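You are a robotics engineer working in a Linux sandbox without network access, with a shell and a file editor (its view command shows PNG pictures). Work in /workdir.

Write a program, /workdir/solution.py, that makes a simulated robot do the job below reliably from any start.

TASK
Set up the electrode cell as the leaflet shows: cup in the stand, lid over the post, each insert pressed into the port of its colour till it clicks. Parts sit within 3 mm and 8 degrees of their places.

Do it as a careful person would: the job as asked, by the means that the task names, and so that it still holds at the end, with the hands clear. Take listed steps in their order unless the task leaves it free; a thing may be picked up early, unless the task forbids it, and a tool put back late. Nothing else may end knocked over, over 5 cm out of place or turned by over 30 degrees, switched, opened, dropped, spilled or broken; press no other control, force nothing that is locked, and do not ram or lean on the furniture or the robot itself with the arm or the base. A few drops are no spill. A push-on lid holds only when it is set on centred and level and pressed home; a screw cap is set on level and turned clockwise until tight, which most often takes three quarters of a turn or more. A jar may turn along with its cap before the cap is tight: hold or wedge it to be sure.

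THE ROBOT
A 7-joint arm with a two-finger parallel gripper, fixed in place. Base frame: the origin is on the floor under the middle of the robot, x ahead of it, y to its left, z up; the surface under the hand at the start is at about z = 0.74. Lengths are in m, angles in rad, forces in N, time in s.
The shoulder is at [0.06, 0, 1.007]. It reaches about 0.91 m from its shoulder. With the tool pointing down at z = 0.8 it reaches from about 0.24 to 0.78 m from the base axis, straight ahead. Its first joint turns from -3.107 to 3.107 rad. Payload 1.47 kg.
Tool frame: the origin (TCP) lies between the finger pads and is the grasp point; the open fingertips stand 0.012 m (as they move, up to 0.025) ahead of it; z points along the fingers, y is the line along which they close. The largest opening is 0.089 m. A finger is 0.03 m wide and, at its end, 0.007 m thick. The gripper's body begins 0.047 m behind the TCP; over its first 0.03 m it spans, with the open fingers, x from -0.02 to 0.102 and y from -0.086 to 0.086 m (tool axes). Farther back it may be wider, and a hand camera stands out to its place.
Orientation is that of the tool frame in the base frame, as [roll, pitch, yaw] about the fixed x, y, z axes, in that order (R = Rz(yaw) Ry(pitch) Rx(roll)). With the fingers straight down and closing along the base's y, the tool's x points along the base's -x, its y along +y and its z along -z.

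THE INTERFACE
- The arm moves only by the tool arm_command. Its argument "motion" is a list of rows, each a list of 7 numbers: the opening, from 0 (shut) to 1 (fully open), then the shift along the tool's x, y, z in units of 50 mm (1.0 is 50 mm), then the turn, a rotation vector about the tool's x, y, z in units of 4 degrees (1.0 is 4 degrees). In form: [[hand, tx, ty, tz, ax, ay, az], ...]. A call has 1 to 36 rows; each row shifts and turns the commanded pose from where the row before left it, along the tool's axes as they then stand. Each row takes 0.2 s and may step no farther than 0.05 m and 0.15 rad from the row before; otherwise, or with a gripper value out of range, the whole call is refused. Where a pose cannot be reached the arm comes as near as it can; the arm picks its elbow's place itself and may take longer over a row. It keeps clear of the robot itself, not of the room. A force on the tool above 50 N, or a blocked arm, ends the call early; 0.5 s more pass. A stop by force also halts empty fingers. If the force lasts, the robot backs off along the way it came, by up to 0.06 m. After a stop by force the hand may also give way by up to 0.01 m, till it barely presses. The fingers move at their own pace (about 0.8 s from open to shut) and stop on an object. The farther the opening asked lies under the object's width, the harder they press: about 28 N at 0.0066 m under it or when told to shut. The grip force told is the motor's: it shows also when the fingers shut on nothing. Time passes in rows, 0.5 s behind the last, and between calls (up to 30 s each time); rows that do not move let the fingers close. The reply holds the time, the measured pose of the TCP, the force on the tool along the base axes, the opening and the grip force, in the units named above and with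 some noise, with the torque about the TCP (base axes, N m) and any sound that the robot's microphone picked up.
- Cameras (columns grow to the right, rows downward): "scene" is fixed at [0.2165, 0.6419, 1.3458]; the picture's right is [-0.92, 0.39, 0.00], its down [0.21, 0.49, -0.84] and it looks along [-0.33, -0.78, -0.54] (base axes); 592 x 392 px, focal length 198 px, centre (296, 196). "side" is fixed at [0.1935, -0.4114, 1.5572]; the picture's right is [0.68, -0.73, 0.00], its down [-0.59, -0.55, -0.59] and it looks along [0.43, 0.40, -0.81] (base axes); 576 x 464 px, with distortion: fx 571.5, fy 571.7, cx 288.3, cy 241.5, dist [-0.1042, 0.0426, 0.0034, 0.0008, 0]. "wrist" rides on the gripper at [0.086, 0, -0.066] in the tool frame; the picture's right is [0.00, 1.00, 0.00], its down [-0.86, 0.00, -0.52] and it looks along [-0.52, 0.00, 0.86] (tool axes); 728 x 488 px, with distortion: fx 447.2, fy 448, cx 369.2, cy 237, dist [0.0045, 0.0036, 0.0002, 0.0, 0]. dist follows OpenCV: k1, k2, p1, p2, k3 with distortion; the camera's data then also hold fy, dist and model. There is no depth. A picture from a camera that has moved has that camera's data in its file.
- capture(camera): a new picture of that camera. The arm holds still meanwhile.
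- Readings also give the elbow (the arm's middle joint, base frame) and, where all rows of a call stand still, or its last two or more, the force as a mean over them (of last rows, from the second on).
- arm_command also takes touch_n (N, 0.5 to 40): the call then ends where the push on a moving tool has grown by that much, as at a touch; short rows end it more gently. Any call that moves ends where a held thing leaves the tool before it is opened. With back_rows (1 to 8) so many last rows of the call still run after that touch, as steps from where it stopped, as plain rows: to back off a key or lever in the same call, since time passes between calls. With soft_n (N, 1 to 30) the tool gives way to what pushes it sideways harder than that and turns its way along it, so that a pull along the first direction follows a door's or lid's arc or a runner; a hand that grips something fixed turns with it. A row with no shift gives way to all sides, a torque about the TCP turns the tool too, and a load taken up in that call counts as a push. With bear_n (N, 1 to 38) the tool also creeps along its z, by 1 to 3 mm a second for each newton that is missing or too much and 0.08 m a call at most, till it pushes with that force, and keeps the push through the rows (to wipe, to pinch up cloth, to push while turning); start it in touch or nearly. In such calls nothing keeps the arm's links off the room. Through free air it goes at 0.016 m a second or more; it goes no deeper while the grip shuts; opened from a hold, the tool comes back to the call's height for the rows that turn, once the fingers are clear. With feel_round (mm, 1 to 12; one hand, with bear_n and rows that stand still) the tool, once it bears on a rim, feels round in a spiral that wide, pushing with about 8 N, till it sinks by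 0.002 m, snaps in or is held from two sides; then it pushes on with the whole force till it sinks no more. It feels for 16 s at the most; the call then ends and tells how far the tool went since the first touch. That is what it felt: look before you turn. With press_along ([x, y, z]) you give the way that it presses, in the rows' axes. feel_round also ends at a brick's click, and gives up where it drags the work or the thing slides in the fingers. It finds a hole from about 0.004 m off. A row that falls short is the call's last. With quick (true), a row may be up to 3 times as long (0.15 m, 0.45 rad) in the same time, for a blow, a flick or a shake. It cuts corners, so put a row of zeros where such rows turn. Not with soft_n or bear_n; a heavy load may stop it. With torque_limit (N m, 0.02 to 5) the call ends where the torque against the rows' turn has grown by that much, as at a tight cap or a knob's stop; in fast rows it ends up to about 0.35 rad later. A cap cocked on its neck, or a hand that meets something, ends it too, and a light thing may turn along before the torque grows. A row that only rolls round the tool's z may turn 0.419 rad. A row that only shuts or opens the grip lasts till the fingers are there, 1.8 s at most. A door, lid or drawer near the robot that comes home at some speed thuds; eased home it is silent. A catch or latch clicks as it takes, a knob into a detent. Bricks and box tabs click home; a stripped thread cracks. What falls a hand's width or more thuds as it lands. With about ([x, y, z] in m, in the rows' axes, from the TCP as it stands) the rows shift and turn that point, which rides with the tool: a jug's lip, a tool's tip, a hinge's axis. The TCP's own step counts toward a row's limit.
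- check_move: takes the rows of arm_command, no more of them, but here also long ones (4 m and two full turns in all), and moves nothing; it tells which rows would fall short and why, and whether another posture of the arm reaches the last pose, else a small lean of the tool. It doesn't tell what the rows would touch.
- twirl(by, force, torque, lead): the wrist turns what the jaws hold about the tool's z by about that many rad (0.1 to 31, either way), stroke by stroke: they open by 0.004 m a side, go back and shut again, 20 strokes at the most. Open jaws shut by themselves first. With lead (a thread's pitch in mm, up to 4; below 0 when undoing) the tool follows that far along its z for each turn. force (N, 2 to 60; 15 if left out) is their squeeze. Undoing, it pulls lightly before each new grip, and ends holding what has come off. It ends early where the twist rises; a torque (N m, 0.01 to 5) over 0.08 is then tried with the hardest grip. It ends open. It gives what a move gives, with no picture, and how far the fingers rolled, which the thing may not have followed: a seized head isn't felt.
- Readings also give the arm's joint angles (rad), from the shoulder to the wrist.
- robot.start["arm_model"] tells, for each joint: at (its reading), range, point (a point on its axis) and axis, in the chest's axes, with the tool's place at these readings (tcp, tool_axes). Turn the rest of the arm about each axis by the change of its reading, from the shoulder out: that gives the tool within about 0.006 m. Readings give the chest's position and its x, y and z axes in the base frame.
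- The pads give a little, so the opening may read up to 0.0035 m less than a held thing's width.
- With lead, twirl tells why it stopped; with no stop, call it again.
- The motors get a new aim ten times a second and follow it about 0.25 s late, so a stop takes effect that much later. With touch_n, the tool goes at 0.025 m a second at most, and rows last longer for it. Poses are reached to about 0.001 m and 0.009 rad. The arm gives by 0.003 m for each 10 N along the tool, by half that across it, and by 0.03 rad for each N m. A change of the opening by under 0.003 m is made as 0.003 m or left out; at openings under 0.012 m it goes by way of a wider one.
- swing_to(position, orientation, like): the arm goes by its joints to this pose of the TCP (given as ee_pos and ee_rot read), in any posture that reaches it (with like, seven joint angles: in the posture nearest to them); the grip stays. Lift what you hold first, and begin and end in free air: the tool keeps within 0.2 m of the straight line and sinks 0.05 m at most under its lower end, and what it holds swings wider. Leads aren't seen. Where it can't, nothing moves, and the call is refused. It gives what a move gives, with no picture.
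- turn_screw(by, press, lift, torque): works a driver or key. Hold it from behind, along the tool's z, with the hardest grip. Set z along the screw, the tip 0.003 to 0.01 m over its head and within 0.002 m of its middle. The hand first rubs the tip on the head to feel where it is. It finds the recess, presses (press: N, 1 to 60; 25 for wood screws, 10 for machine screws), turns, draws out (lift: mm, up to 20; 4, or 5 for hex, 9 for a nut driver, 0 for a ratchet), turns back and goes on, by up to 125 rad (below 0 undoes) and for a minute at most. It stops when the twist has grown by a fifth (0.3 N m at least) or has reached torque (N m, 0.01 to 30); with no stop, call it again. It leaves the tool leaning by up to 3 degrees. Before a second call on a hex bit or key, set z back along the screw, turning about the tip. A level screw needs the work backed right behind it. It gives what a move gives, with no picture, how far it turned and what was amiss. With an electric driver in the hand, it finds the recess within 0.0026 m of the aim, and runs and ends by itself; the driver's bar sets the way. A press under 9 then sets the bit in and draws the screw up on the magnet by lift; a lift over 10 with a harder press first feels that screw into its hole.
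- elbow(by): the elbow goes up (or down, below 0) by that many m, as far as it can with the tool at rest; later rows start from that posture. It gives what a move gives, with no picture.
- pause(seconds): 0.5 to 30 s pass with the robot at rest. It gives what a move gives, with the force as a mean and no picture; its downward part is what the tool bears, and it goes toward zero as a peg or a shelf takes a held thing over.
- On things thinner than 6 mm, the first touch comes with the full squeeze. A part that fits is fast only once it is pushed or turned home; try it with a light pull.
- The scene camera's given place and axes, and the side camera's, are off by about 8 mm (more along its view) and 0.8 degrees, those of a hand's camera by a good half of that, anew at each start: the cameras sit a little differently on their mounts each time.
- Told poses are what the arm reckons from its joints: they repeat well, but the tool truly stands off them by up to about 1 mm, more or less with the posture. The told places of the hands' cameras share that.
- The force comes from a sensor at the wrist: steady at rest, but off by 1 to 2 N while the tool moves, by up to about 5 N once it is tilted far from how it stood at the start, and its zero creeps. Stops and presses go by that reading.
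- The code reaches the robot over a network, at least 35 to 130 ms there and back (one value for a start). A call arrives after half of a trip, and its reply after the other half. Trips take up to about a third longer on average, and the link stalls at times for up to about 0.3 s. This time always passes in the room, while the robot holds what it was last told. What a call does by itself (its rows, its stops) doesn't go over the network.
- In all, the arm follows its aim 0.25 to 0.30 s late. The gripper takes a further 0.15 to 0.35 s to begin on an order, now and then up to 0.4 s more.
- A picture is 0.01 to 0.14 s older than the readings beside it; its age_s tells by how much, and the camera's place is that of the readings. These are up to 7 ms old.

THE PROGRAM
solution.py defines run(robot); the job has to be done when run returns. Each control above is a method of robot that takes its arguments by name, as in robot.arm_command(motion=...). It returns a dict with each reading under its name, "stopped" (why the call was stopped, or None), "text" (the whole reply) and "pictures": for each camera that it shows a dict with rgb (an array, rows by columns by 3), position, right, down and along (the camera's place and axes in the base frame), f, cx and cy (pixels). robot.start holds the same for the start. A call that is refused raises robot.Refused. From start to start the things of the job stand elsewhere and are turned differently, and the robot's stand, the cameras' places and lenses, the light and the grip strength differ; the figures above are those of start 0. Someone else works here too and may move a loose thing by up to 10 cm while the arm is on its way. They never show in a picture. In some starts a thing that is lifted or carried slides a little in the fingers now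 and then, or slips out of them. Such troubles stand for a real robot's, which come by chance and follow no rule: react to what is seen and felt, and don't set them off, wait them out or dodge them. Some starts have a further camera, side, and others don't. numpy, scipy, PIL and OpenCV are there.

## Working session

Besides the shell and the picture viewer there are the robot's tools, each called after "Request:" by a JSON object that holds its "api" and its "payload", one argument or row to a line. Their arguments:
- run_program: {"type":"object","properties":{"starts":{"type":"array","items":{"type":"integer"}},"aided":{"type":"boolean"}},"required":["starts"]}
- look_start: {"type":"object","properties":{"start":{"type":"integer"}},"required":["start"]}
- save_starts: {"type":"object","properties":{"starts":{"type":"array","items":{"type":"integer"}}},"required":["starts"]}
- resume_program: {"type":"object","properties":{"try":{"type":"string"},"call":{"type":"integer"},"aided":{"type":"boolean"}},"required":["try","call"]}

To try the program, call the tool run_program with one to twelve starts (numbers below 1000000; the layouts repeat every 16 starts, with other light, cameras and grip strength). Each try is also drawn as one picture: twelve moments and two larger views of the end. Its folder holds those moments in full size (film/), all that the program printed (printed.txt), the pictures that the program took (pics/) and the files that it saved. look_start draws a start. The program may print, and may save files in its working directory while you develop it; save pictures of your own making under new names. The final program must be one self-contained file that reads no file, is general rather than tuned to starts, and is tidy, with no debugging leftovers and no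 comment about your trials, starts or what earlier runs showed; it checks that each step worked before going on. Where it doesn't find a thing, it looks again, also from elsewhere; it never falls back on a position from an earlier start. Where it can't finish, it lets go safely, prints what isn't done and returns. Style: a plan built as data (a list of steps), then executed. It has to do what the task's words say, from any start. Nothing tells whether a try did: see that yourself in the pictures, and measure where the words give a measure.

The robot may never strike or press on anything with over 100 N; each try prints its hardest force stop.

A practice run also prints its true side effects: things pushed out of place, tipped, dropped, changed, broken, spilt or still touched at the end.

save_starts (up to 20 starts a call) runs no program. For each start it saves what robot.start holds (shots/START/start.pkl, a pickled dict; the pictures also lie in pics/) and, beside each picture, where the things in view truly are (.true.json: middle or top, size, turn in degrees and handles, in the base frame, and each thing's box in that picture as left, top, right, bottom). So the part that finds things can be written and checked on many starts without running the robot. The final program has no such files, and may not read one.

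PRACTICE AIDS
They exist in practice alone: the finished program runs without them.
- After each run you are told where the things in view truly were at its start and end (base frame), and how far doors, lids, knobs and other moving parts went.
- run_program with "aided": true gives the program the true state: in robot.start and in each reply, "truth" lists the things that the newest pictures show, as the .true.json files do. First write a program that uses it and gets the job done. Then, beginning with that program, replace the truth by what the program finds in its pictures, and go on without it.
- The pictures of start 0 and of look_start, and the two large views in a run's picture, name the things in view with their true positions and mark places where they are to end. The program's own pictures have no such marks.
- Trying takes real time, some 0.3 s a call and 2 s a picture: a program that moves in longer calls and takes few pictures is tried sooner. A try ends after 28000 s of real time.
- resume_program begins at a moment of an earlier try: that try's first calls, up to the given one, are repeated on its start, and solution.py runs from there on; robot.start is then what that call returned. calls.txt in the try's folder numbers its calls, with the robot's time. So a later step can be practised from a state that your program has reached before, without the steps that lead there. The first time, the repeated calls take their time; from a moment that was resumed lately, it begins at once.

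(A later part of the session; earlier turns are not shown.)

```bash
cd /workdir; cat src/1_geometry.py; cat src/3_arm.py; cat src/9_dev.py
```

```text
"""Sets up the electrode cell: cup in the stand, lid over the post, five inserts in their ports.

All seeing is done with the wrist camera: outlines of the known parts are fitted to the edges
in its pictures. Poses are 4x4 matrices in the base frame; lengths are in m.
"""
import copy
import itertools
from collections import namedtuple
from contextlib import suppress
from functools import partial

import cv2
import numpy as np
from scipy.spatial.transform import Rotation

# ---------------------------------------------------------------- the parts

BENCH_Z = 0.74
BOARD_HEIGHT = 0.008

# Stand: origin in the middle of the ring's floor, y toward the post.
PLATE_HALF, PLATE_SHIFT, PLATE_HEIGHT = 0.0593, 0.005, 0.022
RING_OUTER, RING_INNER, RING_HEIGHT = 0.0348, 0.02825, 0.0201
POST_OFFSET, POST_RADIUS, POST_HEIGHT = 0.043, 0.0038, 0.092

# Cup: origin in the middle of the rim.
CUP_RADIUS, CUP_WALL, CUP_BORE, CUP_HEIGHT = 0.0276, 0.0262, 0.0249, 0.070

# Lid: origin on the top face amid the ports, y toward the hole for the post.
LID_RADIUS, TAB_RADIUS, LID_HEIGHT, LID_FLANGE = 0.029, 0.011, 0.019, 0.0118
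PORT_CIRCLE, PORT_RADIUS, POST_HOLE = 0.0155, 0.0083, 0.0046

# Inserts: origin under the head, where it rests on the rack or the lid.
HEAD_RADIUS = 0.0064
RACK_HEIGHT = 0.0755
Insert = namedtuple("Insert", "head stem stem_radius pin port_angle port_bore hue")
INSERTS = {
    "black": Insert(0.016, 0.0153, 0.0040, 0.000, 270, 0.0056, None),
    "yellow": Insert(0.030, 0.064, 0.0025, 0.009, 342, 0.0042, 50),
    "red": Insert(0.044, 0.060, 0.00295, 0.009, 198, 0.0046, 0),
    "blue": Insert(0.058, 0.060, 0.00295, 0.009, 54, 0.0046, 224),
    "green": Insert(0.072, 0.060, 0.0031, 0.009, 126, 0.0048, 135),
}
COLOURS = [name for name, part in INSERTS.items() if part.hue is not None]

# ---------------------------------------------------------------- geometry

X, Y, UP = np.eye(3)


class Trouble(Exception):
    """A step did not go as it should."""


class OutOfReach(Trouble):
    """The arm did not get to a pose."""


def unit(v):
    return v / (np.linalg.norm(v, axis=-1, keepdims=True) + 1e-12)


def wrap(angle):
    return (angle + np.pi) % (2 * np.pi) - np.pi


def turn(vector):
    return cv2.Rodrigues(np.asarray(vector, float))[0]


def turn_vector(rotation):
    return Rotation.from_matrix(rotation).as_rotvec()


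def turn_onto(a, b):
    """The least rotation that takes direction a to direction b."""
    axis = np.cross(a, b)
    return turn(unit(axis) * np.arctan2(np.linalg.norm(axis), a @ b))


def pose(place=(0, 0, 0), rotation=None):
    out = np.eye(4)
    out[:3, 3] = place
    if rotation is not None:
        out[:3, :3] = rotation
    return out


def inverse(frame):
    return pose(-frame[:3, 3] @ frame[:3, :3], frame[:3, :3].T)


def carry(frame, points):
    return np.asarray(points) @ frame[:3, :3].T + frame[:3, 3]


def shifted(frame, by):
    return pose(frame[:3, 3] + by, frame[:3, :3])


def nudged(frame, change):
    """The frame shifted by change[:3] and turned about its origin by change[3:]."""
    return pose(frame[:3, 3] + change[:3], turn(change[3:]) @ frame[:3, :3])


def halfway(a, b):
    return nudged(a, np.concatenate([(b - a)[:3, 3], turn_vector(b[:3, :3] @ a[:3, :3].T)]) / 2)


def distance(a, b):
    return float(np.linalg.norm(a[:3, 3] - b[:3, 3]))


def angle_between(a, b):
    return float(np.linalg.norm(turn_vector(a[:3, :3].T @ b[:3, :3])))


def tilt(frame):
    return float(np.arccos(np.clip(frame[2, 2], -1, 1)))


def heading(frame):
    """The turn about the vertical, read from the frame's y axis."""
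    return float(np.arctan2(-frame[0, 1], frame[1, 1]))


def spun(angle):
    return pose(rotation=turn(angle * UP))


def turned_about(frame, point, vector):
    """The frame turned about a point, by a rotation vector."""
    return pose(point, turn(vector)) @ shifted(frame, -np.asarray(point))


def spoke(angle):
    angle = np.asarray(angle, float)
    return np.stack([np.cos(angle), np.sin(angle), np.zeros_like(angle)], -1)


def box(xs, ys, zs):
    return np.array(list(itertools.product(xs, ys, zs)))


def rod(radius, low, high, centre=(0, 0, 0)):
    """Points on a cylinder along z."""
    rim = radius * spoke(np.linspace(0, 2 * np.pi, 8 + int(600 * radius), endpoint=False)) + centre
    return np.vstack([rim + z * UP for z in np.linspace(low, high, 2 + int((high - low) / 0.012))])


def port(colour):
    return pose(PORT_CIRCLE * spoke(np.radians(INSERTS[colour].port_angle)))


def lying(name):
    """The pose of a fallen part over the level z = 0: on its side, top toward x, or the lid on its top."""
    if name == "lid":
        return pose(rotation=np.column_stack([-Y, -X, -UP]))
    return pose((CUP_RADIUS if name == "cup" else HEAD_RADIUS) * UP, turn(np.pi / 2 * Y))


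def has_fallen(frame):
    return tilt(frame) > 0.9


def fingertip(opening):
    """How far the fingertips stand ahead of the TCP; they swing on 55 mm links."""
    return np.sqrt(0.055 ** 2 - (opening / 2 - 0.009) ** 2) - 0.030


def finger_boxes(opening):
    """The fingers' pads, backs and knuckles as boxes in the tool frame: (x, y, z) ranges."""
    tip, inner = fingertip(opening), opening / 2
    parts = [(0.0155, 0.007, tip - 0.014, tip), (0.0155, 0.012, tip - 0.040, tip - 0.014),
             (0.0185, 0.024, tip - 0.060, tip - 0.036)]
    return [((-half, half), tuple(sorted((side * inner, side * (inner + thick)))), (back, front))
            for side in (-1, 1) for half, thick, back, front in parts]



# ---------------------------------------------------------------- the arm

FULL_OPENING = 0.0888
UPPER_ARM, FOREARM, FOREARM_SKEW = 0.2977, 0.3512, 0.2225
WRIST_BACK, WRIST_ASIDE = 0.247, 0.076
Posture = namedtuple("Posture", "spare roll bend")


def hand_axes(yaw, lean=0.0):
    """Fingers down, the camera's side toward yaw, the fingertips leaning that way by lean."""
    return turn(yaw * UP) @ turn(-lean * Y) @ np.diag([1.0, -1.0, -1.0])


def hand_boxes(opening):
    """The whole hand as boxes in the tool frame: fingers, their links, body, camera and wrist."""
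    inner, back = opening / 2, fingertip(opening) - 0.05
    links = [((-0.02, 0.02), span, (-0.05, back)) for span in ((-inner - 0.042, -inner), (inner, inner + 0.042))]
    body, camera = ((-0.04, 0.04), (-0.086, 0.086), (-0.2, -0.047)), ((0, 0.104), (-0.045, 0.045), (-0.2, -0.047))
    wrist = ((-0.05, 0.05), (-0.05, 0.05), (-0.33, -0.12))
    return np.array(finger_boxes(opening) + links + [body, camera, wrist])


def clearance(tool, boxes, points):
    """The least distance from the hand to any of these points."""
    if not len(points):
        return 1.0
    local = carry(inverse(tool), points)[:, None]
    outside = np.maximum(boxes[:, :, 0] - local, local - boxes[:, :, 1])
    return float((np.linalg.norm(np.maximum(outside, 0), axis=2) + np.minimum(outside.max(2), 0)).min())


def lowest(tool, boxes):
    """The height of the hand's lowest corner."""
    return float(tool[2, 3] + (boxes * tool[2, :3, None]).min(2).sum(1).min())


class Arm:
    """Moves the tool to poses in the base frame and keeps the latest readings."""

    def __init__(self, robot):
        self.robot, self.reading = robot, robot.start
        self.shoulder = np.add(robot.start["chest position"], robot.start["arm_model"]["point"][0])
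        self.aim, self.hand, self.clicks = self.tool, 1.0, 0
        self.mount = Mount(robot.start["pictures"]["wrist"], self.tool)

    @property
    def tool(self):
        return pose(self.reading["ee_pos"], Rotation.from_euler("xyz", self.reading["ee_rot"]).as_matrix())

    @property
    def opening(self):
        return self.reading["grip_width"]

    @property
    def force(self):
        return np.array(self.reading.get("mean force", self.reading["force"]), float)

    def look(self):
        return View(self.robot.capture(camera="wrist")["pictures"]["wrist"], self.mount, self.tool, self.opening)

    def bearing(self, point):
        return float(np.arctan2(*(point - self.shoulder)[1::-1]))

    def posture(self, tool):
        """With the elbow up: how much farther the arm could stretch, the last joint's angle, and
        the least angle between hand and forearm while the hand leans over from straight down."""
        along = tool[:3, 2]
        flange = tool[:3, 3] - WRIST_BACK * along - self.shoulder
        forearm, usual = flange, turn_onto(-UP, along) @ spoke(self.bearing(tool[:3, 3]))
        for _ in range(2):
            aside = unit(forearm - (forearm @ along) * along)
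            aside *= np.copysign(1, aside @ usual)
            wrist = flange - WRIST_ASIDE * aside
            span = np.linalg.norm(wrist)
            cosine = (span ** 2 + FOREARM ** 2 - UPPER_ARM ** 2) / (2 * span * FOREARM)
            dip = np.arccos(np.clip(cosine, -1, 1)) + FOREARM_SKEW
            forearm = turn(dip * unit(np.cross(UP, wrist))) @ wrist
        roll = np.arctan2(np.cross(aside, tool[:3, 0]) @ along, aside @ tool[:3, 0])
        bend = np.arccos((unit(np.linspace(-UP, along, 6)) @ unit(forearm)).max())
        return Posture(UPPER_ARM + FOREARM - span, roll, bend)

    def strain(self, tool):
        """0 for an easy pose, rising toward the limits of stretch, roll and bend, 1 or more beyond them."""
        spare, roll, bend = self.posture(tool)
        return max((0.03 - spare) / 0.024, (abs(roll) - 2.3) / 0.5, (0.35 - bend) / 0.2, 0.0)

    def within_reach(self, tool, pivot):
        """The pose, tipped about the pivot as little as the arm's reach and the wrist's bend ask."""
        axis = spoke(self.bearing(pivot) - np.pi / 2)
        for tip in sorted(np.arange(-12, 18) * 0.04, key=abs):
            option = turned_about(tool, pivot, tip * axis)
            spare, _, bend = self.posture(option)
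            if spare > 0.015 and bend > 0.3:
                return option
        return tool

    def viewpoint(self, point, yaw, lean, range_):
        """The tool pose that shows the point in mid-picture; yaw is counted from straight outward."""
        axes = hand_axes(self.bearing(point) + yaw, lean)
        focus = carry(self.mount.seat, np.array([0, -0.08, 1]) * range_)
        return self.within_reach(pose(point - axes @ focus, axes), point)

    def raise_elbow(self):
        with suppress(self.robot.Refused):
            self.reading = self.robot.elbow(by=0.2)
        self.aim = self.tool

    def is_wound(self):
        return abs(self.reading["joint angles"][0] - self.bearing(self.tool[:3, 3])) > 1.5

    def unwind(self):
        """Goes by the joints to the usual posture, high over the bench: elbow up, wrist bent down."""
        with suppress(self.robot.Refused):
            self.reading = self.robot.swing_to(position=[0.45, 0.0, 1.15], orientation=[np.pi, 0.0, 0.0],
                                               like=[0.0, 0.0, 0.0, 1.8, 0.0, 1.3, 0.0])
        self.aim = self.tool

    def rows_to(self, target, step):
        """Rows along the straight line, turning the way round that the last joint allows."""
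        start = self.aim
        roll_now = self.reading["joint angles"][6]
        roll_then = np.clip(self.posture(target).roll + wrap(roll_now - self.posture(start).roll) / 2, -np.pi, np.pi)
        wanted = roll_then - roll_now + self.bearing(start[:3, 3]) - self.bearing(target[:3, 3])
        swing = turn_vector(turn_onto(start[:3, 2], target[:3, 2]))
        roll = wanted + wrap(heading(inverse(pose(rotation=turn(swing)) @ start) @ target) - wanted)
        shift = target[:3, 3] - start[:3, 3]
        count = max(1, int(np.ceil(max(np.linalg.norm(shift) / step, np.hypot(roll, np.linalg.norm(swing)) / 0.13))))
        axes = [turn(swing * i / count) @ start[:3, :3] @ turn(roll * UP * i / count) for i in range(count + 1)]
        return [[self.hand, *(shift @ a / count / 0.05), *(turn_vector(a.T @ b) / np.radians(4))]
                for a, b in zip(axes, axes[1:])]

    def still(self, count):
        return [[self.hand, 0, 0, 0, 0, 0, 0]] * count

    def send(self, rows, **options):
        """Runs the rows; tells why they were stopped, if they were."""
        for first in range(0, len(rows), 36):
            motion = [[float(v) for v in row] for row in rows[first:first + 36]]
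            try:
                self.reading = self.robot.arm_command(motion=motion, **options)
            except self.robot.Refused as refusal:
                raise Trouble(f"a move was refused: {refusal}") from refusal
            self.clicks += any(sound in str(self.reading.get("heard")) for sound in ("snap", "click"))
            if self.reading["stopped"] or "out of reach" in self.reading["text"]:
                self.aim = self.tool
                return self.reading["stopped"] or "out of reach"
        return None

    def move(self, target, step=0.04, **options):
        """Moves in a straight line; tells why it did not arrive, if it did not."""
        stop = self.send(self.rows_to(target, step) + self.still(2), **options)
        if stop is None:
            self.aim = target
        return stop

    def go(self, target, step=0.04):
        """Moves through free air and corrects what is left; it is trouble not to arrive."""
        for _ in range(3):
            stop = self.move(target, step) if self.aim is not target else None
            if stop and "reach" not in stop:
                raise Trouble(f"the hand was stopped on its way: {stop}")
            if distance(self.tool, target) < 0.0015 and angle_between(self.tool, target) < 0.012:
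                self.aim = halfway(target, self.tool)
                return
            self.aim = self.tool
        if distance(self.tool, target) > 0.004 or angle_between(self.tool, target) > 0.03:
            raise OutOfReach("the hand did not get to its place")

    def feel_to(self, target, force, step=0.004):
        """Moves slowly; tells whether it met something on the way."""
        start = self.aim
        stop = self.move(target, step, touch_n=force)
        if stop and "as was asked" not in stop:
            raise (OutOfReach if "reach" in stop else Trouble)(f"the hand was stopped on its way: {stop}")
        if stop and angle_between(start, target) < 0.002:
            way = unit(target[:3, 3] - start[:3, 3])
            self.aim = shifted(start, way * ((self.tool[:3, 3] - start[:3, 3]) @ way))
        return stop is not None

    def press(self, rest, force, depth):
        """Pushes straight down in small steps, without side load, till a click, that force or that depth."""
        start, clicks = self.tool, self.clicks
        for _ in range(40):
            load, drift = self.force - rest, self.tool[:3, 3] - start[:3, 3]
            if self.clicks > clicks or load[2] > force or -drift[2] > depth:
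                return
            aside = (0.0002 * load - 0.4 * drift) * (1, 1, 0)
            if self.move(shifted(self.aim, aside - 0.001 * UP)):
                return

    def grip(self, opening):
        self.hand = float(np.clip(opening / FULL_OPENING, 0, 1))
        self.send(self.still(3))


# ---- dev only
import pickle as _pickle
_LOG = []
_N = [0]
_OUT = []
def _fmt(a):
    if isinstance(a, Sighting):
        f = a.frame
        return f"[{f[0,3]*1000:.1f} {f[1,3]*1000:.1f} {f[2,3]*1000:.1f}] h{np.degrees(heading(f)):.1f} z[{f[0,2]:.3f} {f[1,2]:.3f}] s{a.support:.2f}/{a.count}"
    if isinstance(a, np.ndarray) and a.shape == (4, 4): return _fmt(Sighting(a, 0, 0))[:-8]
    if isinstance(a, (np.ndarray, tuple)): return "(" + " ".join(f"{x:.2f}" if abs(x) > .05 else f"{x:.3f}" for x in a) + ")"
    if isinstance(a, float): return f"{a:.3f}"
    return str(a)
def _change(a, b):
    c = inverse(a) @ b
    return 1000 * c[:3, 3], np.degrees(turn_vector(c[:3, :3]))
def note(*a): _OUT.append(f"#{_N[0]} " + " ".join(_fmt(x) for x in a))
_print = print
def print(*a):
    _OUT.append(f"#{_N[0]} >>> " + " ".join(map(str, a)))
    if not str(a[0]).startswith("done"): _print(f"#{_N[0]}", *a)
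_KNOWN = ('stopped', 'text', 't', 'ee_pos', 'ee_rot', 'force', 'torque', 'grip_width', 'finger_force', 'joint angles', 'elbow', "joints allow a turn about the tool's z of", 'chest position', 'chest axes', 'truth', 'pictures', 'stops so far', 'mean force', 'taken')
class _Spy:
    def __init__(s, robot): s._r = robot; s.start = robot.start; s.Refused = robot.Refused; s.last = robot.start; s.mount = None
    def __getattr__(s, name):
        f = getattr(s._r, name)
        def call(**kw):
            r = _drop(s, f, name, kw) or f(**kw); _N[0] += 1
            _LOG.append((name, kw, {k: v for k, v in r.items() if k != 'pictures'}))
            if name == 'capture':
                d = dict(r["pictures"][kw['camera']]); d.update(ee_pos=s.last['ee_pos'], ee_rot=s.last['ee_rot'], grip_width=s.last['grip_width'], seat=_JOB[0].arm.mount.seat, truth=r.get('truth'),
                    job={k: copy.deepcopy(v) for k, v in vars(_JOB[0]).items() if k != 'arm' and isinstance(v, (dict, list, set, str, np.ndarray, type(None)))})
                d['rgb'] = cv2.imencode('.png', d['rgb'])[1]
                _pickle.dump(d, open(f"v{_N[0]:03d}.pkl", "wb"))
            elif 'ee_pos' in r:
                s.last = r
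                extra = {k: str(v)[:70] for k, v in r.items() if k not in _KNOWN}
                _OUT.append(f"  .{_N[0]} t{r['t']} {name[:5]} {len(kw.get('motion', []))} {[f'{k}={v}' for k, v in kw.items() if k != 'motion'] or ''} p{r['ee_pos']} F{r.get('mean force', r['force'])} w{r['grip_width']} g{r['finger_force']} j7 {r['joint angles'][6]} {extra or ''}")
            return r
        return call
_JOB = []
_RNG = np.random.default_rng()
_DROPS = {}   # part -> metres of carrying after which the fingers open
_GONE = [0.0]
def _drop(s, f, name, kw):
    job = _JOB[0] if _JOB else None
    if name != 'arm_command' or job is None or job.held not in _DROPS: _GONE[0] = 0.0 if name == 'arm_command' else _GONE[0]; return None
    rows = kw['motion']
    for i, row in enumerate(rows):
        _GONE[0] += 0.05 * np.linalg.norm(row[1:4])
        if _GONE[0] > _DROPS[job.held]:
            del _DROPS[job.held]; w = (job.arm.opening + 0.008) / 0.0888
            f(motion=rows[:max(i, 1)] + [[w] + r[1:] for r in rows[max(i, 1):i + 3]] + [[w, 0, 0, 0, 0, 0, 0]] * 2)
            r = dict(f(motion=[[0, 0, 0, 0, 0, 0, 0]] * 3)); r['stopped'] = 'practice drop'; _N[0] += 1
            note("DROP", job.held, r['ee_pos']); return r
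_init = Job.__init__
def _init2(self, robot): _JOB.append(self); _init(self, robot)
Job.__init__ = _init2
_run = run
def run(robot):
    try: globals().get('_dev_run', _run)(_Spy(robot))
    finally:
        _pickle.dump(_LOG, open("log.pkl", "wb")); open("notes.txt", "w").write("\n".join(_OUT) + "\n")
```

```bash
cd /workdir; sed -n 312,428p src/4_job.py; cat dev/x_drop.py; cat dev/clean.py; cat dev/build.sh
```

```text
            tool = shifted(tool, rise * UP)
            tool = self.arm.within_reach(tool, self.bottom(tool))
        return tool

    def safe_height(self, start, target):
        """How high the hand and its load have to pass between these poses."""
        way, points = (target - start)[:2, 3], self.obstacles()
        if is_sideways(start) or is_sideways(target):
            return points[:, 2].max() + 0.05
        offsets = points[:, :2] - start[:2, 3]
        apart = np.linalg.norm(offsets - np.outer(np.clip(offsets @ way / (way @ way + 1e-9), 0, 1), way), axis=1)
        tops = points[:, 2] + np.where(apart < 0.09, 0.018, np.where(apart < 0.14, -0.02, -1))
        return tops.max(initial=BENCH_Z + 0.06)

    def travel(self, target, height=0.0):
        """Goes up, over whatever is near the way, and feels its way down to the target."""
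        arm, start, step = self.arm, self.arm.aim, 0.025 if self.held else 0.04
        if np.linalg.norm((target - start)[:2, 3]) > 0.01 or angle_between(start, target) > 0.1:
            height = max(height, self.safe_height(start, target))
            over = self.raised(start, height)
            if over is not start:
                arm.go(over, step)
            arm.go(self.raised(target, height), step)
        above = arm.aim
        if above[2, 3] - target[2, 3] > 0.004 and arm.feel_to(target, 8, 0.005):
            self.blocked.append(target)
            arm.go(above, step)
            raise Trouble("something is in the hand's way")
        arm.go(target, step)

    # ---- choosing poses: each ways_to... gives tool poses with their costs

    def rated(self, tools, opening, lift, without, watched=None):
        """Rates tool poses by the arm's strain, the room round the hand and the view of a watched point."""
        boxes, points = hand_boxes(opening), self.obstacles(without)
        near = np.linalg.norm(points[:, :2] - tools[0][:2, 3], axis=1) < (0.35 if is_sideways(tools[0]) else 0.16)
        points = points[near]

        def cost(tool):
            strain = max(self.arm.strain(tool), self.arm.strain(shifted(tool, lift * UP)))
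            gap = min(clearance(tool, boxes, points), lowest(tool, boxes[6:]) - BENCH_Z)
            tried = sum(np.exp(-(angle_between(tool, other) / 0.5) ** 2) for other in self.blocked
                        if np.linalg.norm((tool - other)[:2, 3]) < 0.04)
            hidden = watched is not None and hides(points, watched, (tool @ self.arm.mount.seat)[:3, 3] + lift * UP)
            from_behind, sunk = max(-tool[0, 2] - 0.3, 0), max(BENCH_Z - lowest(tool, boxes), 0)
            return (penalty(strain) + penalty((0.006 - gap) / 0.0045) + 0.3 * penalty(1 - gap / 0.025) + 4 * tried
                    + 0.8 * hidden + 10 * from_behind + 1000 * sunk)

        return [(tool, cost(tool)) for tool in tools]

    def ways_to_place(self, name, grip=None):
        part, seat = PARTS[name], self.seat(name)
        tools = facings(name, seat, inverse(self.hold) if grip is None else grip)
        return self.rated(tools, part.opening, part.hovers[-1], name, seat[:3, 3] if name in INSERTS else None)

    def ways_to_pick(self, name):
        """Grips are rated both where the part is and where it has to go."""
        part, frame, options = PARTS[name], self.where[name], []
        if has_fallen(frame):
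            return self.ways_to_rescue(name)
        grips = grips_of(part)
        if name == "lid" and abs(frame[2, 0]) > 0.3:
            grips += [(turned_about(grip, -0.006 * UP, np.copysign(tip, frame[2, 0]) * Y), cost + tip)
                      for grip, cost in grips for tip in (0.15, 0.3)]
        for grip, cost in sorted(grips, key=lambda option: option[1]):
            if options and cost > min(total for _, total in options) + 0.2:
                break
            cost += min(there for _, there in self.ways_to_place(name, grip))
            rated = self.rated(facings(name, frame, grip), self.opening_for(name), max(part.lift, 0.05), name)
            options += [(tool, cost + here) for tool, here in rated]
        return options

    def ways_to_rescue(self, name):
        rescue, frame = RESCUES[name], self.where[name]
        if self.at_work_spot(name):
            return [(frame @ grip_on_fallen(name, rescue.end, hand_axes(0, rescue.lean)), 0)]
        tips = [0 * X, *(size * way for size in (0.15, 0.3) for way in spoke(np.arange(8) * np.pi / 4))]
        choices = list(itertools.product(tips, (0, np.pi)))
        tools = [frame @ grip_on_fallen(name, rescue.middle, turn(tip) @ hand_axes(twist)) for tip, twist in choices]
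        return [(tool, cost + 3 * np.linalg.norm(tip))
                for (tool, cost), (tip, _) in zip(self.rated(tools, rescue.opening, 0.05, name), choices)]

    def ways_to_press(self, colour):
        return [(tool, cost + here) for press, cost in presses_of(INSERTS[colour])
                for tool, here in self.rated(facings(colour, self.seat(colour), press), PRESS_OPENING, 0.035, colour)]

    def work_spot(self, name):
        """A free place on the bench before the row of parts; its x points to the robot's right."""
        x = min(self.where["stand"][0, 3] - 0.22, self.obstacles(name)[:, 0].min() - 0.11)
        place = np.array([max(x, 0.33), np.interp(x, (0.33, 0.46), (0.33, 0.15)), BENCH_Z])
        return shifted(spun(self.arm.bearing(place) - np.pi / 2), place)

    def at_work_spot(self, name):
        off = inverse(self.work_spot(name)) @ self.where[name] @ inverse(lying(name))
        return np.linalg.norm(off[:2, 3]) < 0.07 and abs(off[2, 3]) < 0.012 and angle_between(off, np.eye(4)) < 0.5

    def approach(self, names, ways, back, known=False):
        """Brings the hand to back() short of the best of ways(), till a last look confirms that pose.

        What the hand hides from there is looked at from above instead; known tells that this was done.
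        """
        arm, name = self.arm, names[0]
        goal = cheapest(ways(), arm.aim)
        for _ in range(8):
            fallen = has_fallen(self.where[name])
            self.travel(shifted(goal, back()), ABOVE_ALL * fallen)
            view = arm.look()
            if self.held:
                self.measure_hold(view)
            if not self.sight(name, view) and not known:
                view, known = self.locate(name), True
            for other in names[1:]:
                self.sight(other, view)
            goal = cheapest(ways(), goal)
            hover = shifted(goal, back())
            note("approach", names, 1000 * (hover - arm.tool)[:3, 3], np.degrees(angle_between(hover, arm.tool)), goal, arm.posture(goal), min(c for _, c in ways()))
            near, aligned = (0.006, 0.08) if name in self.fell and not self.held else (0.003, 0.03)

def _plan_drops():
    kind = _RNG.choice(_KINDS)
    for name in kind.split('+'):
        _DROPS[name] = _RNG.uniform(*{'cup': (.08, .3), 'lid': (.13, .3)}.get(name, (.1, .22) if name != 'black' else (.1, .3)))
    note("PLANNED", dict(_DROPS))
    last = kind.split('+')[-1]
    del PLAN[max(i for i, s in enumerate(PLAN) if s.arguments == (last,)) + 1:]
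def _dev_run(robot): _plan_drops(); _run(robot)
import glob,re,ast,builtins
src=''.join(open(f).read() for f in sorted(glob.glob('/workdir/src/[1-8]_*.py')))
out=''.join(l for l in src.splitlines(True) if not re.match(r'\s*note\(',l))
open('/workdir/solution.py','w').write(out)
tree=ast.parse(out)
for i,l in enumerate(out.splitlines(),1):
    if len(l)>120: print('long',i,len(l),l.strip()[:70])
names=[n.id for n in ast.walk(tree) if isinstance(n,ast.Name) and isinstance(n.ctx,ast.Load)]+[n.attr for n in ast.walk(tree) if isinstance(n,ast.Attribute) and isinstance(n.ctx,ast.Load)]
defs=set()
for n in ast.walk(tree):
    if isinstance(n,(ast.FunctionDef,ast.ClassDef)): defs.add(n.name)
    elif isinstance(n,ast.Name) and isinstance(n.ctx,ast.Store): defs.add(n.id)
    elif isinstance(n,ast.Attribute) and isinstance(n.ctx,ast.Store): defs.add(n.attr)
    elif isinstance(n,ast.alias): defs.add(n.asname or n.name)
print('unused',sorted(d for d in defs if d not in names and not d.startswith('_')))
for f in ast.walk(tree):
    if isinstance(f,ast.FunctionDef):
        st={n.id for n in ast.walk(f) if isinstance(n,ast.Name) and isinstance(n.ctx,ast.Store)}|{a.arg for a in f.args.args}
        ld={n.id for n in ast.walk(f) if isinstance(n,ast.Name) and isinstance(n.ctx,ast.Load)}
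        if st-ld-{'_','self'}: print('unused local',f.name,st-ld)
alld=defs|{a.arg for n in ast.walk(tree) if isinstance(n,ast.arguments) for a in n.args+([n.vararg] if n.vararg else [])+([n.kwarg] if n.kwarg else [])}|{n.name for n in ast.walk(tree) if isinstance(n,ast.ExceptHandler)}
print('undefined',sorted({n.id for n in ast.walk(tree) if isinstance(n,ast.Name)}-alld-set(dir(builtins))))
print(len(out.splitlines()),'lines')
cd /workdir; cat src/[1-9]_*.py > solution.py; python3 -m py_compile solution.py
```

```bash
cd /workdir; cat src/2_vision.py
```

```text
# ---------------------------------------------------------------- pictures

class Mount:
    """Where the wrist camera sits in the tool frame: first as told, then as calibrated."""

    def __init__(self, picture, tool):
        left, _, right = np.linalg.svd(np.column_stack([picture[k] for k in ("right", "down", "along")]))
        self.seat = inverse(tool) @ pose(picture["position"], left @ right)


class View:
    """One wrist picture with its camera model and a mask of the pixels that nothing hides."""

    def __init__(self, picture, mount, tool, opening):
        rgb = picture["rgb"].astype(np.float32)
        grey = np.median(rgb[: rgb.shape[0] * 2 // 3: 4, ::4].reshape(-1, 3), axis=0)
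        self.image = cv2.GaussianBlur(rgb * (grey.mean() / np.maximum(grey, 1)).astype(np.float32), (0, 0), 0.7)
        self.focal = np.array([picture["f"], picture.get("fy", picture["f"])])
        self.centre = np.array([picture["cx"], picture["cy"]]) - 0.5
        self.lens = np.array(picture.get("dist", np.zeros(5)), float)
        self.mount, self.tool, self.brightness = mount, tool, grey.mean()
        self.clear = np.zeros(rgb.shape[:2], np.uint8)
        self.clear[3:-3, 3:-3] = 1
        for ranges in finger_boxes(opening):
            self.hide(carry(tool, box(*ranges)))

    @property
    def camera(self):
        return self.tool @ self.mount.seat

    def project(self, points, camera=None):
        q = carry(inverse(self.camera if camera is None else camera), points)
        depth = np.maximum(q[..., 2], 0.01)
        x, y = np.clip(q[..., 0] / depth, -3, 3), np.clip(q[..., 1] / depth, -3, 3)
        k1, k2, p1, p2, k3 = self.lens
        r2 = x * x + y * y
        gain = 1 + r2 * (k1 + r2 * (k2 + r2 * k3))
        bent = np.stack([x * gain + 2 * p1 * x * y + p2 * (r2 + 2 * x * x),
                         y * gain + 2 * p2 * x * y + p1 * (r2 + 2 * y * y)], -1)
        return bent * self.focal + self.centre

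    def on_plane(self, pixels, z):
        """Where the rays of these pixels meet the level plane at height z."""
        flat = (np.asarray(pixels, float).reshape(-1, 1, 2) - self.centre) / self.focal
        flat = cv2.undistortPoints(flat, np.eye(3), self.lens).reshape(-1, 2)
        rays = np.column_stack([flat, np.ones(len(flat))]) @ self.camera[:3, :3].T
        eye = self.camera[:3, 3]
        return eye + rays * ((z - eye[2]) / np.minimum(rays[:, 2:], -0.05))

    def scale_at(self, point):
        """Pixels per metre at this point."""
        return self.focal[0] / max(carry(inverse(self.camera), point)[2], 0.01)

    def hide(self, points):
        """Marks the outline of this convex body as hiding what lies behind it."""
        hull = cv2.convexHull(np.round(self.project(points)).astype(np.int32))
        cv2.fillConvexPoly(self.clear, hull, 0)
        cv2.polylines(self.clear, [hull], True, 0, 3)

    def behind(self, bodies):
        """The same picture without what these convex bodies hide."""
        view = copy.copy(self)
        view.clear = self.clear.copy()
        for points in bodies:
            view.hide(points)
        return view

    def sees(self, pixels):
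        height, width = self.clear.shape
        return self.clear[np.clip(np.round(pixels[..., 1]), 0, height - 1).astype(int),
                          np.clip(np.round(pixels[..., 0]), 0, width - 1).astype(int)] > 0

    def sample(self, pixels):
        return cv2.remap(self.image, pixels.astype(np.float32), None, cv2.INTER_CUBIC,
                         borderMode=cv2.BORDER_REPLICATE)

    def plan(self, z, cell):
        """The picture redrawn from straight above at height z, with a mask of what is seen and each cell's place."""
        height, width = self.clear.shape
        corners = self.on_plane(box((0, width), (0, height), (0,))[:, :2], z)
        eye = self.camera[:3, 3]
        low, high = np.maximum(corners.min(0), eye - 0.55), np.minimum(corners.max(0), eye + 0.55)
        xs, ys = np.meshgrid(np.arange(low[0], high[0], cell), np.arange(low[1], high[1], cell))
        places = np.dstack([xs, ys, np.full_like(xs, z)])
        pixels = self.project(places)
        return self.sample(pixels), self.sees(pixels), places

    def blobs(self, colour, shade=0.55):
        """The pixels of each patch of an insert's colour; black is what is under this share of the usual brightness."""
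        hue, saturation, value = cv2.split(cv2.cvtColor(self.image, cv2.COLOR_RGB2HSV))
        if colour == "black":
            around = cv2.morphologyEx(value, cv2.MORPH_CLOSE, np.ones((45, 45), np.uint8))
            mask = (value < np.maximum(shade * self.brightness, 0.38 * around)) & (saturation * value < 25)
            mask = cv2.morphologyEx(mask.astype(np.uint8), cv2.MORPH_CLOSE, np.ones((7, 7), np.uint8)) > 0
        else:
            off = np.abs((hue - INSERTS[colour].hue + 180) % 360 - 180)
            spread = {"yellow": 14, "red": 20, "blue": 14, "green": 35}[colour]
            mask = (off < spread) & (saturation > (0.33 if colour == "yellow" else 0.2)) & (saturation * value > 18)
        _, labels, stats, _ = cv2.connectedComponentsWithStats((mask & (self.clear > 0)).astype(np.uint8))
        return [np.argwhere(labels[top:top + rows, left:left + columns] == i)[:, ::-1] + (left, top)
                for i, (left, top, columns, rows, area) in enumerate(stats) if i and area >= 25]


# ---------------------------------------------------------------- outlines
# An outline gives, for an eye in the part's frame, rows of: a point on a visible edge, the
# direction across the edge, the direction along it, and how the colour changes across it.

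BRIGHTER, DARKER, EITHER = np.ones(3), -np.ones(3), np.zeros(3)


def edge(points, across, along, change):
    return np.hstack(np.broadcast_arrays(points, across, along, change))


def circle(centre, radius, change, count=36, arc=(0, 360)):
    out = spoke(np.radians(arc[0] + (np.arange(count) + 0.5) / count * (arc[1] - arc[0])))
    return edge(centre + radius * out, out, np.cross(UP, out), change)


def segment(start, end, across, change, count):
    points = np.linspace(start, end, count)
    return edge(points, across, unit(points[-1] - points[0]), change)


def facing(rows, eye):
    """How squarely each edge's wall faces the eye, from -1 to 1."""
    return (unit(eye - rows[:, :3]) * rows[:, 3:6]).sum(1)


def flanks(centre, radius, low, high, eye, change, count):
    """The two side edges of a cylinder along z."""
    toward = (eye - centre)[:2]
    half = np.arccos(min(radius / (np.linalg.norm(toward) + 1e-9), 1.0))
    outs = spoke(np.arctan2(toward[1], toward[0]) + np.array([half, -half]))
    rows = np.vstack([segment(centre + radius * out + low * UP, centre + radius * out + high * UP, out, change, count)
                      for out in outs])
    return rows if np.linalg.norm(toward) > 3 * radius else rows[:0]


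def crossing(rows, eye, z):
    """How far from the z axis the line of sight of each edge point passes height z."""
    rays = rows[:, :3] - eye
    return np.linalg.norm((eye + rays * ((z - eye[2]) / rays[:, 2:3]))[:, :2], axis=1)


def lid_outline(eye, filled=()):
    slant = np.degrees(np.arcsin((LID_RADIUS - TAB_RADIUS) / POST_OFFSET))
    face = -LID_FLANGE * UP * (eye[2] < 0)
    tab = face + POST_OFFSET * Y
    rows = [circle(face, LID_RADIUS, DARKER, 60, (180 - slant, 360 + slant)),
            circle(tab, TAB_RADIUS, DARKER, 18, (slant, 180 - slant))]
    for out in spoke(np.radians([slant, 180 - slant])):
        rows.append(segment(face + LID_RADIUS * out, tab + TAB_RADIUS * out, out, DARKER, 14))
    if eye[2] < 0:
        rows += [circle(face + port(colour)[:3, 3], part.stem_radius + 0.0005, BRIGHTER, 16)
                 for colour, part in INSERTS.items()]
        return np.vstack(rows + [circle(tab, POST_HOLE, BRIGHTER, 16)])
    for colour, part in INSERTS.items():
        rows.append(circle(port(colour)[:3, 3], PORT_RADIUS, BRIGHTER))
        if colour not in filled:
            rows.append(circle(port(colour)[:3, 3], part.port_bore, DARKER, 12))
    return np.vstack(rows)


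def cup_outline(_eye):
    return np.vstack([circle(0 * UP, CUP_RADIUS, DARKER, 72), circle(0 * UP, CUP_BORE, BRIGHTER, 72)])


def stand_outline(eye, empty=True):
    top, foot = circle(RING_HEIGHT * UP, RING_OUTER, BRIGHTER, 60), circle(0 * UP, RING_OUTER, BRIGHTER, 60)
    rows = [top[facing(top, eye) < 0], foot[facing(foot, eye) > 0.05],
            flanks(POST_OFFSET * Y, POST_RADIUS, 0.03, POST_HEIGHT - 0.005, eye, EITHER, 12)]
    for out in spoke(np.arange(4) * np.pi / 2):
        middle, half = PLATE_SHIFT * Y + PLATE_HALF * out - 0.001 * UP, 0.05 * np.cross(UP, out)
        rows.append(segment(middle - half, middle + half, out, DARKER, 30))
    if empty:
        lip = circle((RING_HEIGHT - 0.002) * UP, RING_INNER, DARKER, 60)
        floor = circle(0 * UP, RING_INNER, DARKER, 60)
        rows += [lip[crossing(lip, eye, 0) < RING_INNER - 0.002],
                 floor[crossing(floor, eye, RING_HEIGHT) < RING_INNER - 0.002]]
    return np.vstack(rows)


def paler(colour):
    """The change of colour on leaving an insert's head."""
    if INSERTS[colour].hue is None:
        return BRIGHTER
    rgb = cv2.cvtColor(np.float32([[[INSERTS[colour].hue, 1, 1]]]), cv2.COLOR_HSV2RGB)[0, 0]
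    return rgb.mean() - rgb


def head_outline(colour, eye, flank_points=20):
    head, change = INSERTS[colour].head - 0.0005, paler(colour)
    foot, top = circle(0 * UP, HEAD_RADIUS, change), circle(head * UP, HEAD_RADIUS, change)
    sign = np.sign(eye[2] - head / 2)
    return np.vstack([flanks(0 * UP, HEAD_RADIUS, 0.001, head - 0.001, eye, change, flank_points),
                      foot[sign * facing(foot, eye) > 0.03], top[sign * facing(top, eye) < 0]])


def insert_outline(colour, eye):
    part = INSERTS[colour]
    tip = circle((0.001 - part.stem) * UP, part.stem_radius, EITHER, 36)
    stem = flanks(0 * UP, part.stem_radius, 0.002 - part.stem, -0.008, eye, EITHER, 7)
    return np.vstack([head_outline(colour, eye, 7), stem, tip[facing(tip, eye) * (eye[2] + part.stem) > 0]])


def cup_flanks(eye):
    return flanks(0 * UP, CUP_WALL, 0.004 - CUP_HEIGHT, -0.006, eye, DARKER, 24)


def cup_silhouette(eye):
    rim, base = circle(-0.001 * UP, CUP_RADIUS, DARKER, 40), circle(-CUP_HEIGHT * UP, CUP_WALL, DARKER, 40)
    return np.vstack([rim[facing(rim, eye) * eye[2] < 0], base[facing(base, eye) * (eye[2] + CUP_HEIGHT) > 0],
                      cup_flanks(eye)])


def fallen_outline(name, eye):
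    if name not in INSERTS:
        return lid_outline(eye) if name == "lid" else cup_silhouette(eye)
    part, change = INSERTS[name], EITHER if name in COLOURS else BRIGHTER
    head = head_outline(name, eye, 16)
    head = head[(head[:, 2] > 0.0005) | (np.abs(head[:, 1]) > part.stem_radius + 0.001)]
    rows = [head, flanks(0 * UP, part.stem_radius, -min(part.stem - 0.001, 0.04), -0.004, eye, change, 12)]
    if name not in COLOURS:
        tip = circle(-part.stem * UP, part.stem_radius, change, 24)
        rows.append(tip[facing(tip, eye) * (eye[2] + part.stem) > 0])
    return np.vstack(rows)


# ---------------------------------------------------------------- fitting outlines to edges

def find_edges(view, outline, frame, reach):
    """Looks across each visible edge point, reach pixels each way, for the picture's own edge."""
    rows = outline(carry(inverse(frame), view.camera[:3, 3]))
    pixels = view.project(carry(frame, rows[:, :3]))
    visible = view.sees(pixels)
    rows, pixels = rows[visible], pixels[visible]
    if not len(rows):
        return np.zeros((0, 3)), np.zeros((0, 2)), np.zeros((0, 2)), np.zeros(0, bool)
    along = view.project(carry(frame, rows[:, :3] + 1e-4 * rows[:, 6:9])) - pixels
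    across = view.project(carry(frame, rows[:, :3] + 1e-4 * rows[:, 3:6])) - pixels
    normal = unit(along[:, ::-1] * (1, -1))
    normal *= np.where((normal * across).sum(1, keepdims=True) < 0, -1, 1)
    steps = np.arange(-reach - 1, reach + 1.01, 0.5)
    profile = view.sample(pixels[:, None] + steps[:, None] * normal[:, None])
    slope, steps = profile[:, 2:] - profile[:, :-2], steps[1:-1]
    strength = np.linalg.norm(slope, axis=2) * ((slope * rows[:, None, 9:]).sum(2) >= 0)
    before, here, after = strength[:, :-2], strength[:, 1:-1], strength[:, 2:]
    peaks = np.where((here >= before) & (here >= after), here, 0)
    best = np.argmax(np.sqrt(peaks) * np.exp(-0.5 * (steps[1:-1] / (1.3 * reach)) ** 2), axis=1)
    before, here, after, peak = (a[np.arange(len(rows)), best] for a in (before, here, after, peaks))
    offset = steps[1:-1][best] + 0.25 * np.clip((before - after) / np.minimum(before - 2 * here + after, -1e-6), -1, 1)
    return rows[:, :3], pixels + offset[:, None] * normal, normal, peak > 7


def robust_solve(misfit, start, spread, noise, rounds=4):
    """Gauss-Newton with Cauchy weights and a Gaussian prior about zero."""
    value = start.copy()
    for _ in range(rounds):
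        errors = misfit(value)
        slopes = np.column_stack([(misfit(value + 1e-5 * step) - errors) / 1e-5 for step in np.eye(len(value))])
        weighted = slopes.T / (1 + (errors / noise) ** 2) / noise ** 2
        value -= np.linalg.solve(weighted @ slopes + np.diag(spread ** -2.0), weighted @ errors + value / spread ** 2)
    return value


FREE = np.array([0.02, 0.02, 0.02, 0.5, 0.5, 0.5])
UPRIGHT = np.array([0.02, 0.02, 0.002, 1e-4, 1e-4, 0.5])
ROUND = np.array([0.02, 0.02, 0.01, 0.3, 0.3, 1e-4])
STANDING = np.array([0.01, 0.01, 0.0005, 0.003, 0.003, 1e-4])
SWAYING = np.array([0.01, 0.01, 0.002, 0.07, 0.07, 1e-4])
HELD = np.array([0.0004, 0.0007, 0.0004, 0.005, 0.005, 1e-4])
LYING = np.array([0.003, 0.02, 0.02, 0.5, 0.02, 1e-4])
ROLLED = np.array([0.0002, 0.02, 0.02, 0.5, 0.005, 1e-4])
SLID = np.array([0.002, 0.0007, 0.002, 0.005, 0.04, 1e-4])
MOUNT_SPREAD = np.array([0.008, 0.008, 0.008, 0.015, 0.015, 0.015])
Sighting = namedtuple("Sighting", "frame support count")


def fit(views, outline, guess, spread, reaches=(6, 3, 2), mount=None, slack=0.9):
    """Fits a part's pose to its edges; support is the share of its outline within slack pixels of one.

    spread tells how far the pose may stray from the guess, along and about the guess's own
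    axes. With a mount given, the camera's place on the hand is fitted too.
    """
    spread = np.concatenate([spread, MOUNT_SPREAD]) if mount else np.asarray(spread, float)
    value, told = np.zeros(len(spread)), views[0].mount.seat

    def unpack(v):
        return guess @ nudged(np.eye(4), v[:6]), told @ nudged(np.eye(4), v[6:]) if mount else told

    def misfit(v):
        frame, seat = unpack(v)
        return np.concatenate([((view.project(carry(frame, points), view.tool @ seat) - pixels) * normal).sum(1)[ok]
                               for view, (points, pixels, normal, ok) in zip(views, edges)])

    for reach in reaches:
        edges = [find_edges(view, outline, unpack(value)[0], reach) for view in views]
        value = robust_solve(misfit, value, spread, max(0.4, reach / 4))
        if mount:
            mount.seat = unpack(value)[1]
    count = sum(len(ok) for *_, ok in edges)
    return Sighting(unpack(value)[0], float((np.abs(misfit(value)) < slack).sum() / max(count, 1)), count)


# ---------------------------------------------------------------- finding the parts

def best_of(sightings, support, count):
    good = [s for s in sightings if s.support >= support and s.count >= count]
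    return max(good, key=lambda s: s.support * np.sqrt(s.count), default=None)


def peaks_of(score, places, number, apart):
    """The places of the highest scores, at least apart cells from each other."""
    score, out = score.copy(), []
    for _ in range(number):
        _, _, _, (column, row) = cv2.minMaxLoc(score)
        out.append(places[row, column])
        cv2.circle(score, (column, row), apart, float(score.min()), -1)
    return out


def find_lid(view, z):
    """Finds the lid, top face about at height z, by the pattern of its coloured rings."""
    rings = []
    for colour in COLOURS:
        for pixels in view.blobs(colour):
            places = view.on_plane(pixels, z)
            middle = (places.min(0) + places.max(0)) / 2
            if 0.5 < np.linalg.norm(places - middle, axis=1).max() / PORT_RADIUS < 1.8:
                rings.append((colour, middle))
    sightings = []
    for (first, a), (second, b) in itertools.combinations(rings, 2):
        side = port(second)[:3, 3] - port(first)[:3, 3]
        if first == second or not 0.65 < np.linalg.norm(b - a) / np.linalg.norm(side) < 1.45:
            continue
        if any(np.linalg.norm(s.frame[:3, 3] - a) < 0.03 and s.support > 0.7 for s in sightings):
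            continue
        rotation = turn_onto(unit(side), unit(b - a))
        guess = pose((a + b) / 2 - rotation @ (port(first)[:3, 3] + side / 2), rotation)
        matched = [(port(c)[:3, 3], p) for c, p in rings if np.linalg.norm((guess @ port(c))[:3, 3] - p) < 0.009]
        if len(matched) < 3:
            continue
        points, pixels = np.array([m[0] for m in matched]), view.project(np.array([m[1] for m in matched]))
        change = robust_solve(lambda v: (view.project(carry(nudged(guess, v), points)) - pixels).ravel(),
                              np.zeros(6), np.array([0.02, 0.02, 0.01, 0.2, 0.2, 0.5]), 1.0, 8)
        sightings.append(fit([view], lid_outline, nudged(guess, change), FREE, (5, 4, 3, 2)))
    return best_of([s for s in sightings if not has_fallen(s.frame) and abs(s.frame[2, 3] - z) < 0.04], 0.6, 150)


def find_cup(view, z):
    """Finds the cup, rim about at height z, by its rim: a thin bright ring."""
    cell = 0.001
    rgb, seen, places = view.plan(z, cell)
    ridge = cv2.morphologyEx(rgb.mean(2), cv2.MORPH_TOPHAT, cv2.getStructuringElement(cv2.MORPH_ELLIPSE, (7, 7)))
    ridge = np.minimum(ridge, 25) * seen
    rim, scores = (CUP_RADIUS + CUP_BORE) / 2 / cell * spoke(np.linspace(0, 2 * np.pi, 200)), []
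    for stretch, way in [(0, X), *itertools.product((-0.14, 0.14), spoke(np.arange(4) * np.pi / 4))]:
        points = np.round(rim + stretch * np.outer(rim @ way, way) + 40).astype(int)
        ring = np.zeros((81, 81), np.float32)
        ring[points[:, 1], points[:, 0]] = 1
        kernel = (cv2.GaussianBlur(ring, (0, 0), 0.8) - cv2.GaussianBlur(ring, (0, 0), 5)) / ring.sum()
        scores.append(cv2.filter2D(ridge, -1, kernel))
    sightings = []
    for place in peaks_of(np.max(scores, axis=0), places, 3, 20):
        for slope in [0 * X, *(0.2 * spoke(np.arange(4) * np.pi / 2))]:
            sightings.append(fit([view], cup_outline, pose(place, turn(slope)), ROUND, (6, 4, 3, 2)))
            if sightings[-1].support > 0.85:
                break
    return best_of([s for s in sightings if tilt(s.frame) < 0.6 and abs(s.frame[2, 3] - z) < 0.03], 0.7, 90)


def find_stand(view, floor, outline):
    """Finds the stand by its dark ring, then its turn by the plate and the post."""
    cell = 0.002
    rgb, seen, places = view.plan(floor + RING_HEIGHT * 0.8, cell)
    grey = np.where(seen, rgb.mean(2), np.median(rgb[seen]))
    radius = np.hypot(*np.mgrid[-28:29, -28:29]) * cell
    ring, around = (radius > RING_INNER) & (radius < RING_OUTER), (radius > 0.041) & (radius < 0.052)
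    score = cv2.filter2D(grey, -1, (around / around.sum() - ring / ring.sum()).astype(np.float32))
    sightings = []
    for place in peaks_of(score, places, 3, 20):
        trials = [fit([view], outline, pose((*place[:2], floor), turn(angle * UP)), UPRIGHT, (8, 5))
                  for angle in np.arange(6) * np.pi / 12]
        square = max(trials, key=lambda s: s.support).frame
        trials = [fit([view], outline, square @ spun(angle), UPRIGHT, (9, 5, 3, 2))
                  for angle in np.arange(4) * np.pi / 2]
        sightings.append(max(trials, key=lambda s: s.support))
    return best_of(sightings, 0.74, 140)


def find_standing(view, z, colour, spread=STANDING):
    """Finds an insert that stands in a hole with the foot of its head at height z; any sway is left out of its pose."""
    sightings = []
    for pixels in view.blobs(colour):
        middle = view.on_plane(pixels.mean(0), z + INSERTS[colour].head / 2)[0]
        area = len(pixels) / view.scale_at(middle) ** 2
        if HEAD_RADIUS ** 2 < area < 3 * HEAD_RADIUS * (INSERTS[colour].head + 0.02):
            seen = fit([view], partial(head_outline, colour), pose((*middle[:2], z)), spread, (8, 5, 3, 2))
            if tilt(seen.frame) < 0.25:
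                sightings.append(seen._replace(frame=pose(seen.frame[:3, 3])))
    return best_of(sightings, 0.75, 30)


def find_lying(view, floor, colour):
    """Finds an insert on its side, about at the height floor: each patch of its colour and size, either way round."""
    part, sightings = INSERTS[colour], []
    length = part.head if colour in COLOURS else part.head + part.stem
    for pixels in view.blobs(colour) + ([] if colour in COLOURS else view.blobs(colour, 0.72)):
        places = view.on_plane(pixels, floor + HEAD_RADIUS)
        middle = places.mean(0)
        if 0.5 < len(pixels) / view.scale_at(middle) ** 2 / (2 * HEAD_RADIUS * length) < 1.8:
            along = np.linalg.svd(places - middle, full_matrices=False)[2][0]
            for way in (along, -along):
                reach = (places - middle) @ way
                foot = middle + ((reach.max() + reach.min() + length) / 2 - part.head) * way
                guess = shifted(spun(np.arctan2(way[1], way[0])), (*foot[:2], floor)) @ lying(colour)
                sightings.append(fit([view], partial(fallen_outline, colour), guess, LYING, (7, 5, 3, 2), slack=1.5))
    return best_of(sightings, 0.78 if colour in COLOURS else 0.86, 60)


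def match_sides(view, z, frame, rows, number):
    """Level poses at height z in which both sides of a pale part's outline, lying in this frame, meet edges."""
    cell, half = 0.002, 45
    rgb, seen, places = view.plan(z, cell)
    slope = np.dstack(np.gradient(cv2.GaussianBlur(rgb.min(2), (0, 0), 0.8))[::-1])
    slope *= (seen / (np.linalg.norm(slope, axis=2) + 2))[..., None]
    points, inward = carry(frame, rows[:, :3]), rows[:, 3:6] @ frame[:3, :3].T * rows[:, 9:10]

    def match(spot, side):
        cells = np.round(carry(spot, points[side])[:, :2] / cell).astype(int) + half
        kernel = np.zeros((2 * half + 1, 2 * half + 1, 2), np.float32)
        np.add.at(kernel, (cells[:, 1], cells[:, 0]), carry(spot, inward[side])[:, :2])
        return sum(cv2.filter2D(slope[..., i], -1, kernel[..., i]) for i in range(2))

    spots = [spun(angle) for angle in np.arange(36) * np.pi / 18]
    scores = [np.minimum(match(spot, points[:, 1] < 0), match(spot, points[:, 1] > 0)) for spot in spots]
    peaks = peaks_of(np.max(scores, axis=0), np.dstack([places, np.argmax(scores, axis=0)]), number, 12)
    return [shifted(spots[int(best)], place) for *place, best in peaks]


def find_upturned_lid(view, floor):
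    """Finds the lid on its top, about at the height floor: its outline without the coloured rings."""
    def is_plain(frame):
        ports = view.project(carry(frame, PORT_CIRCLE * spoke(np.linspace(0, 2 * np.pi, 60))))
        return np.mean(np.ptp(view.sample(ports[None]), axis=2) > 40) < 0.1

    sightings = [fit([view], lid_outline, spot @ shifted(lying("lid"), -LID_FLANGE * UP), FREE, (7, 5, 3, 2), slack=1.5)
                 for spot in match_sides(view, floor + LID_FLANGE, lying("lid"), lid_outline(-UP), 5)]
    return best_of([s for s in sightings if abs(s.frame[2, 3] - floor) < 0.05 and is_plain(s.frame)], 0.8, 100)


def glimpse_lying_cups(view, floor):
    """The poses in which the cup may lie on its side, rated by its silhouette and the bright line of its rim."""
    frame, glimpses = pose(CUP_HEIGHT / 2 * X, lying("cup")[:3, :3]), []
    rim = (CUP_RADIUS + CUP_BORE) / 2 * spoke(np.arange(60) * np.pi / 30) - 0.001 * UP
    for spot in match_sides(view, floor + CUP_RADIUS, frame, cup_flanks(-X), 6):
        scale, trials = view.scale_at(spot[:3, 3]), []
        kernel = np.ones((2 * int(0.003 * scale) + 3,) * 2, np.uint8)
        ridge = cv2.dilate(cv2.morphologyEx(view.image.mean(2), cv2.MORPH_TOPHAT, kernel), None)
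        for along, end in itertools.product(np.arange(-2, 3) * 0.007, (0, np.pi)):
            guess = spot @ pose(along * X) @ spun(end) @ frame
            seen = fit([view], cup_silhouette, guess, ROLLED, (8, 6), slack=0.002 * scale)
            pixels = view.project(carry(seen.frame, rim[None])).astype(np.float32)
            lit = np.mean(cv2.remap(ridge, pixels, None, cv2.INTER_LINEAR) > 8)
            trials.append(seen._replace(support=(seen.support + lit) / 2))
        glimpses.append(best_of(trials, 0.62, 70))
    return list(filter(None, glimpses))


def calibrate(views, lids):
    """Fits the camera's place on the hand so that all these views show one and the same lid."""
    mount, marks = views[0].mount, np.array([port(colour)[:3, 3] for colour in INSERTS] + [POST_OFFSET * Y])
    pixels = [view.project(carry(lid, marks)) for view, lid in zip(views, lids)]

    def misfit(v):
        points, seat = carry(nudged(lids[-1], v[:6]), marks), mount.seat @ nudged(np.eye(4), v[6:])
        return np.concatenate([(view.project(points, view.tool @ seat) - seen).ravel()
                               for view, seen in zip(views, pixels)])

    value = np.zeros(12)
    for noise in (20, 5, 1):
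        value = robust_solve(misfit, value, np.concatenate([FREE, MOUNT_SPREAD]), noise)
    mount.seat = mount.seat @ nudged(np.eye(4), value[6:])
    return fit(views, lid_outline, nudged(lids[-1], value[:6]), FREE, (3, 2), mount)
```

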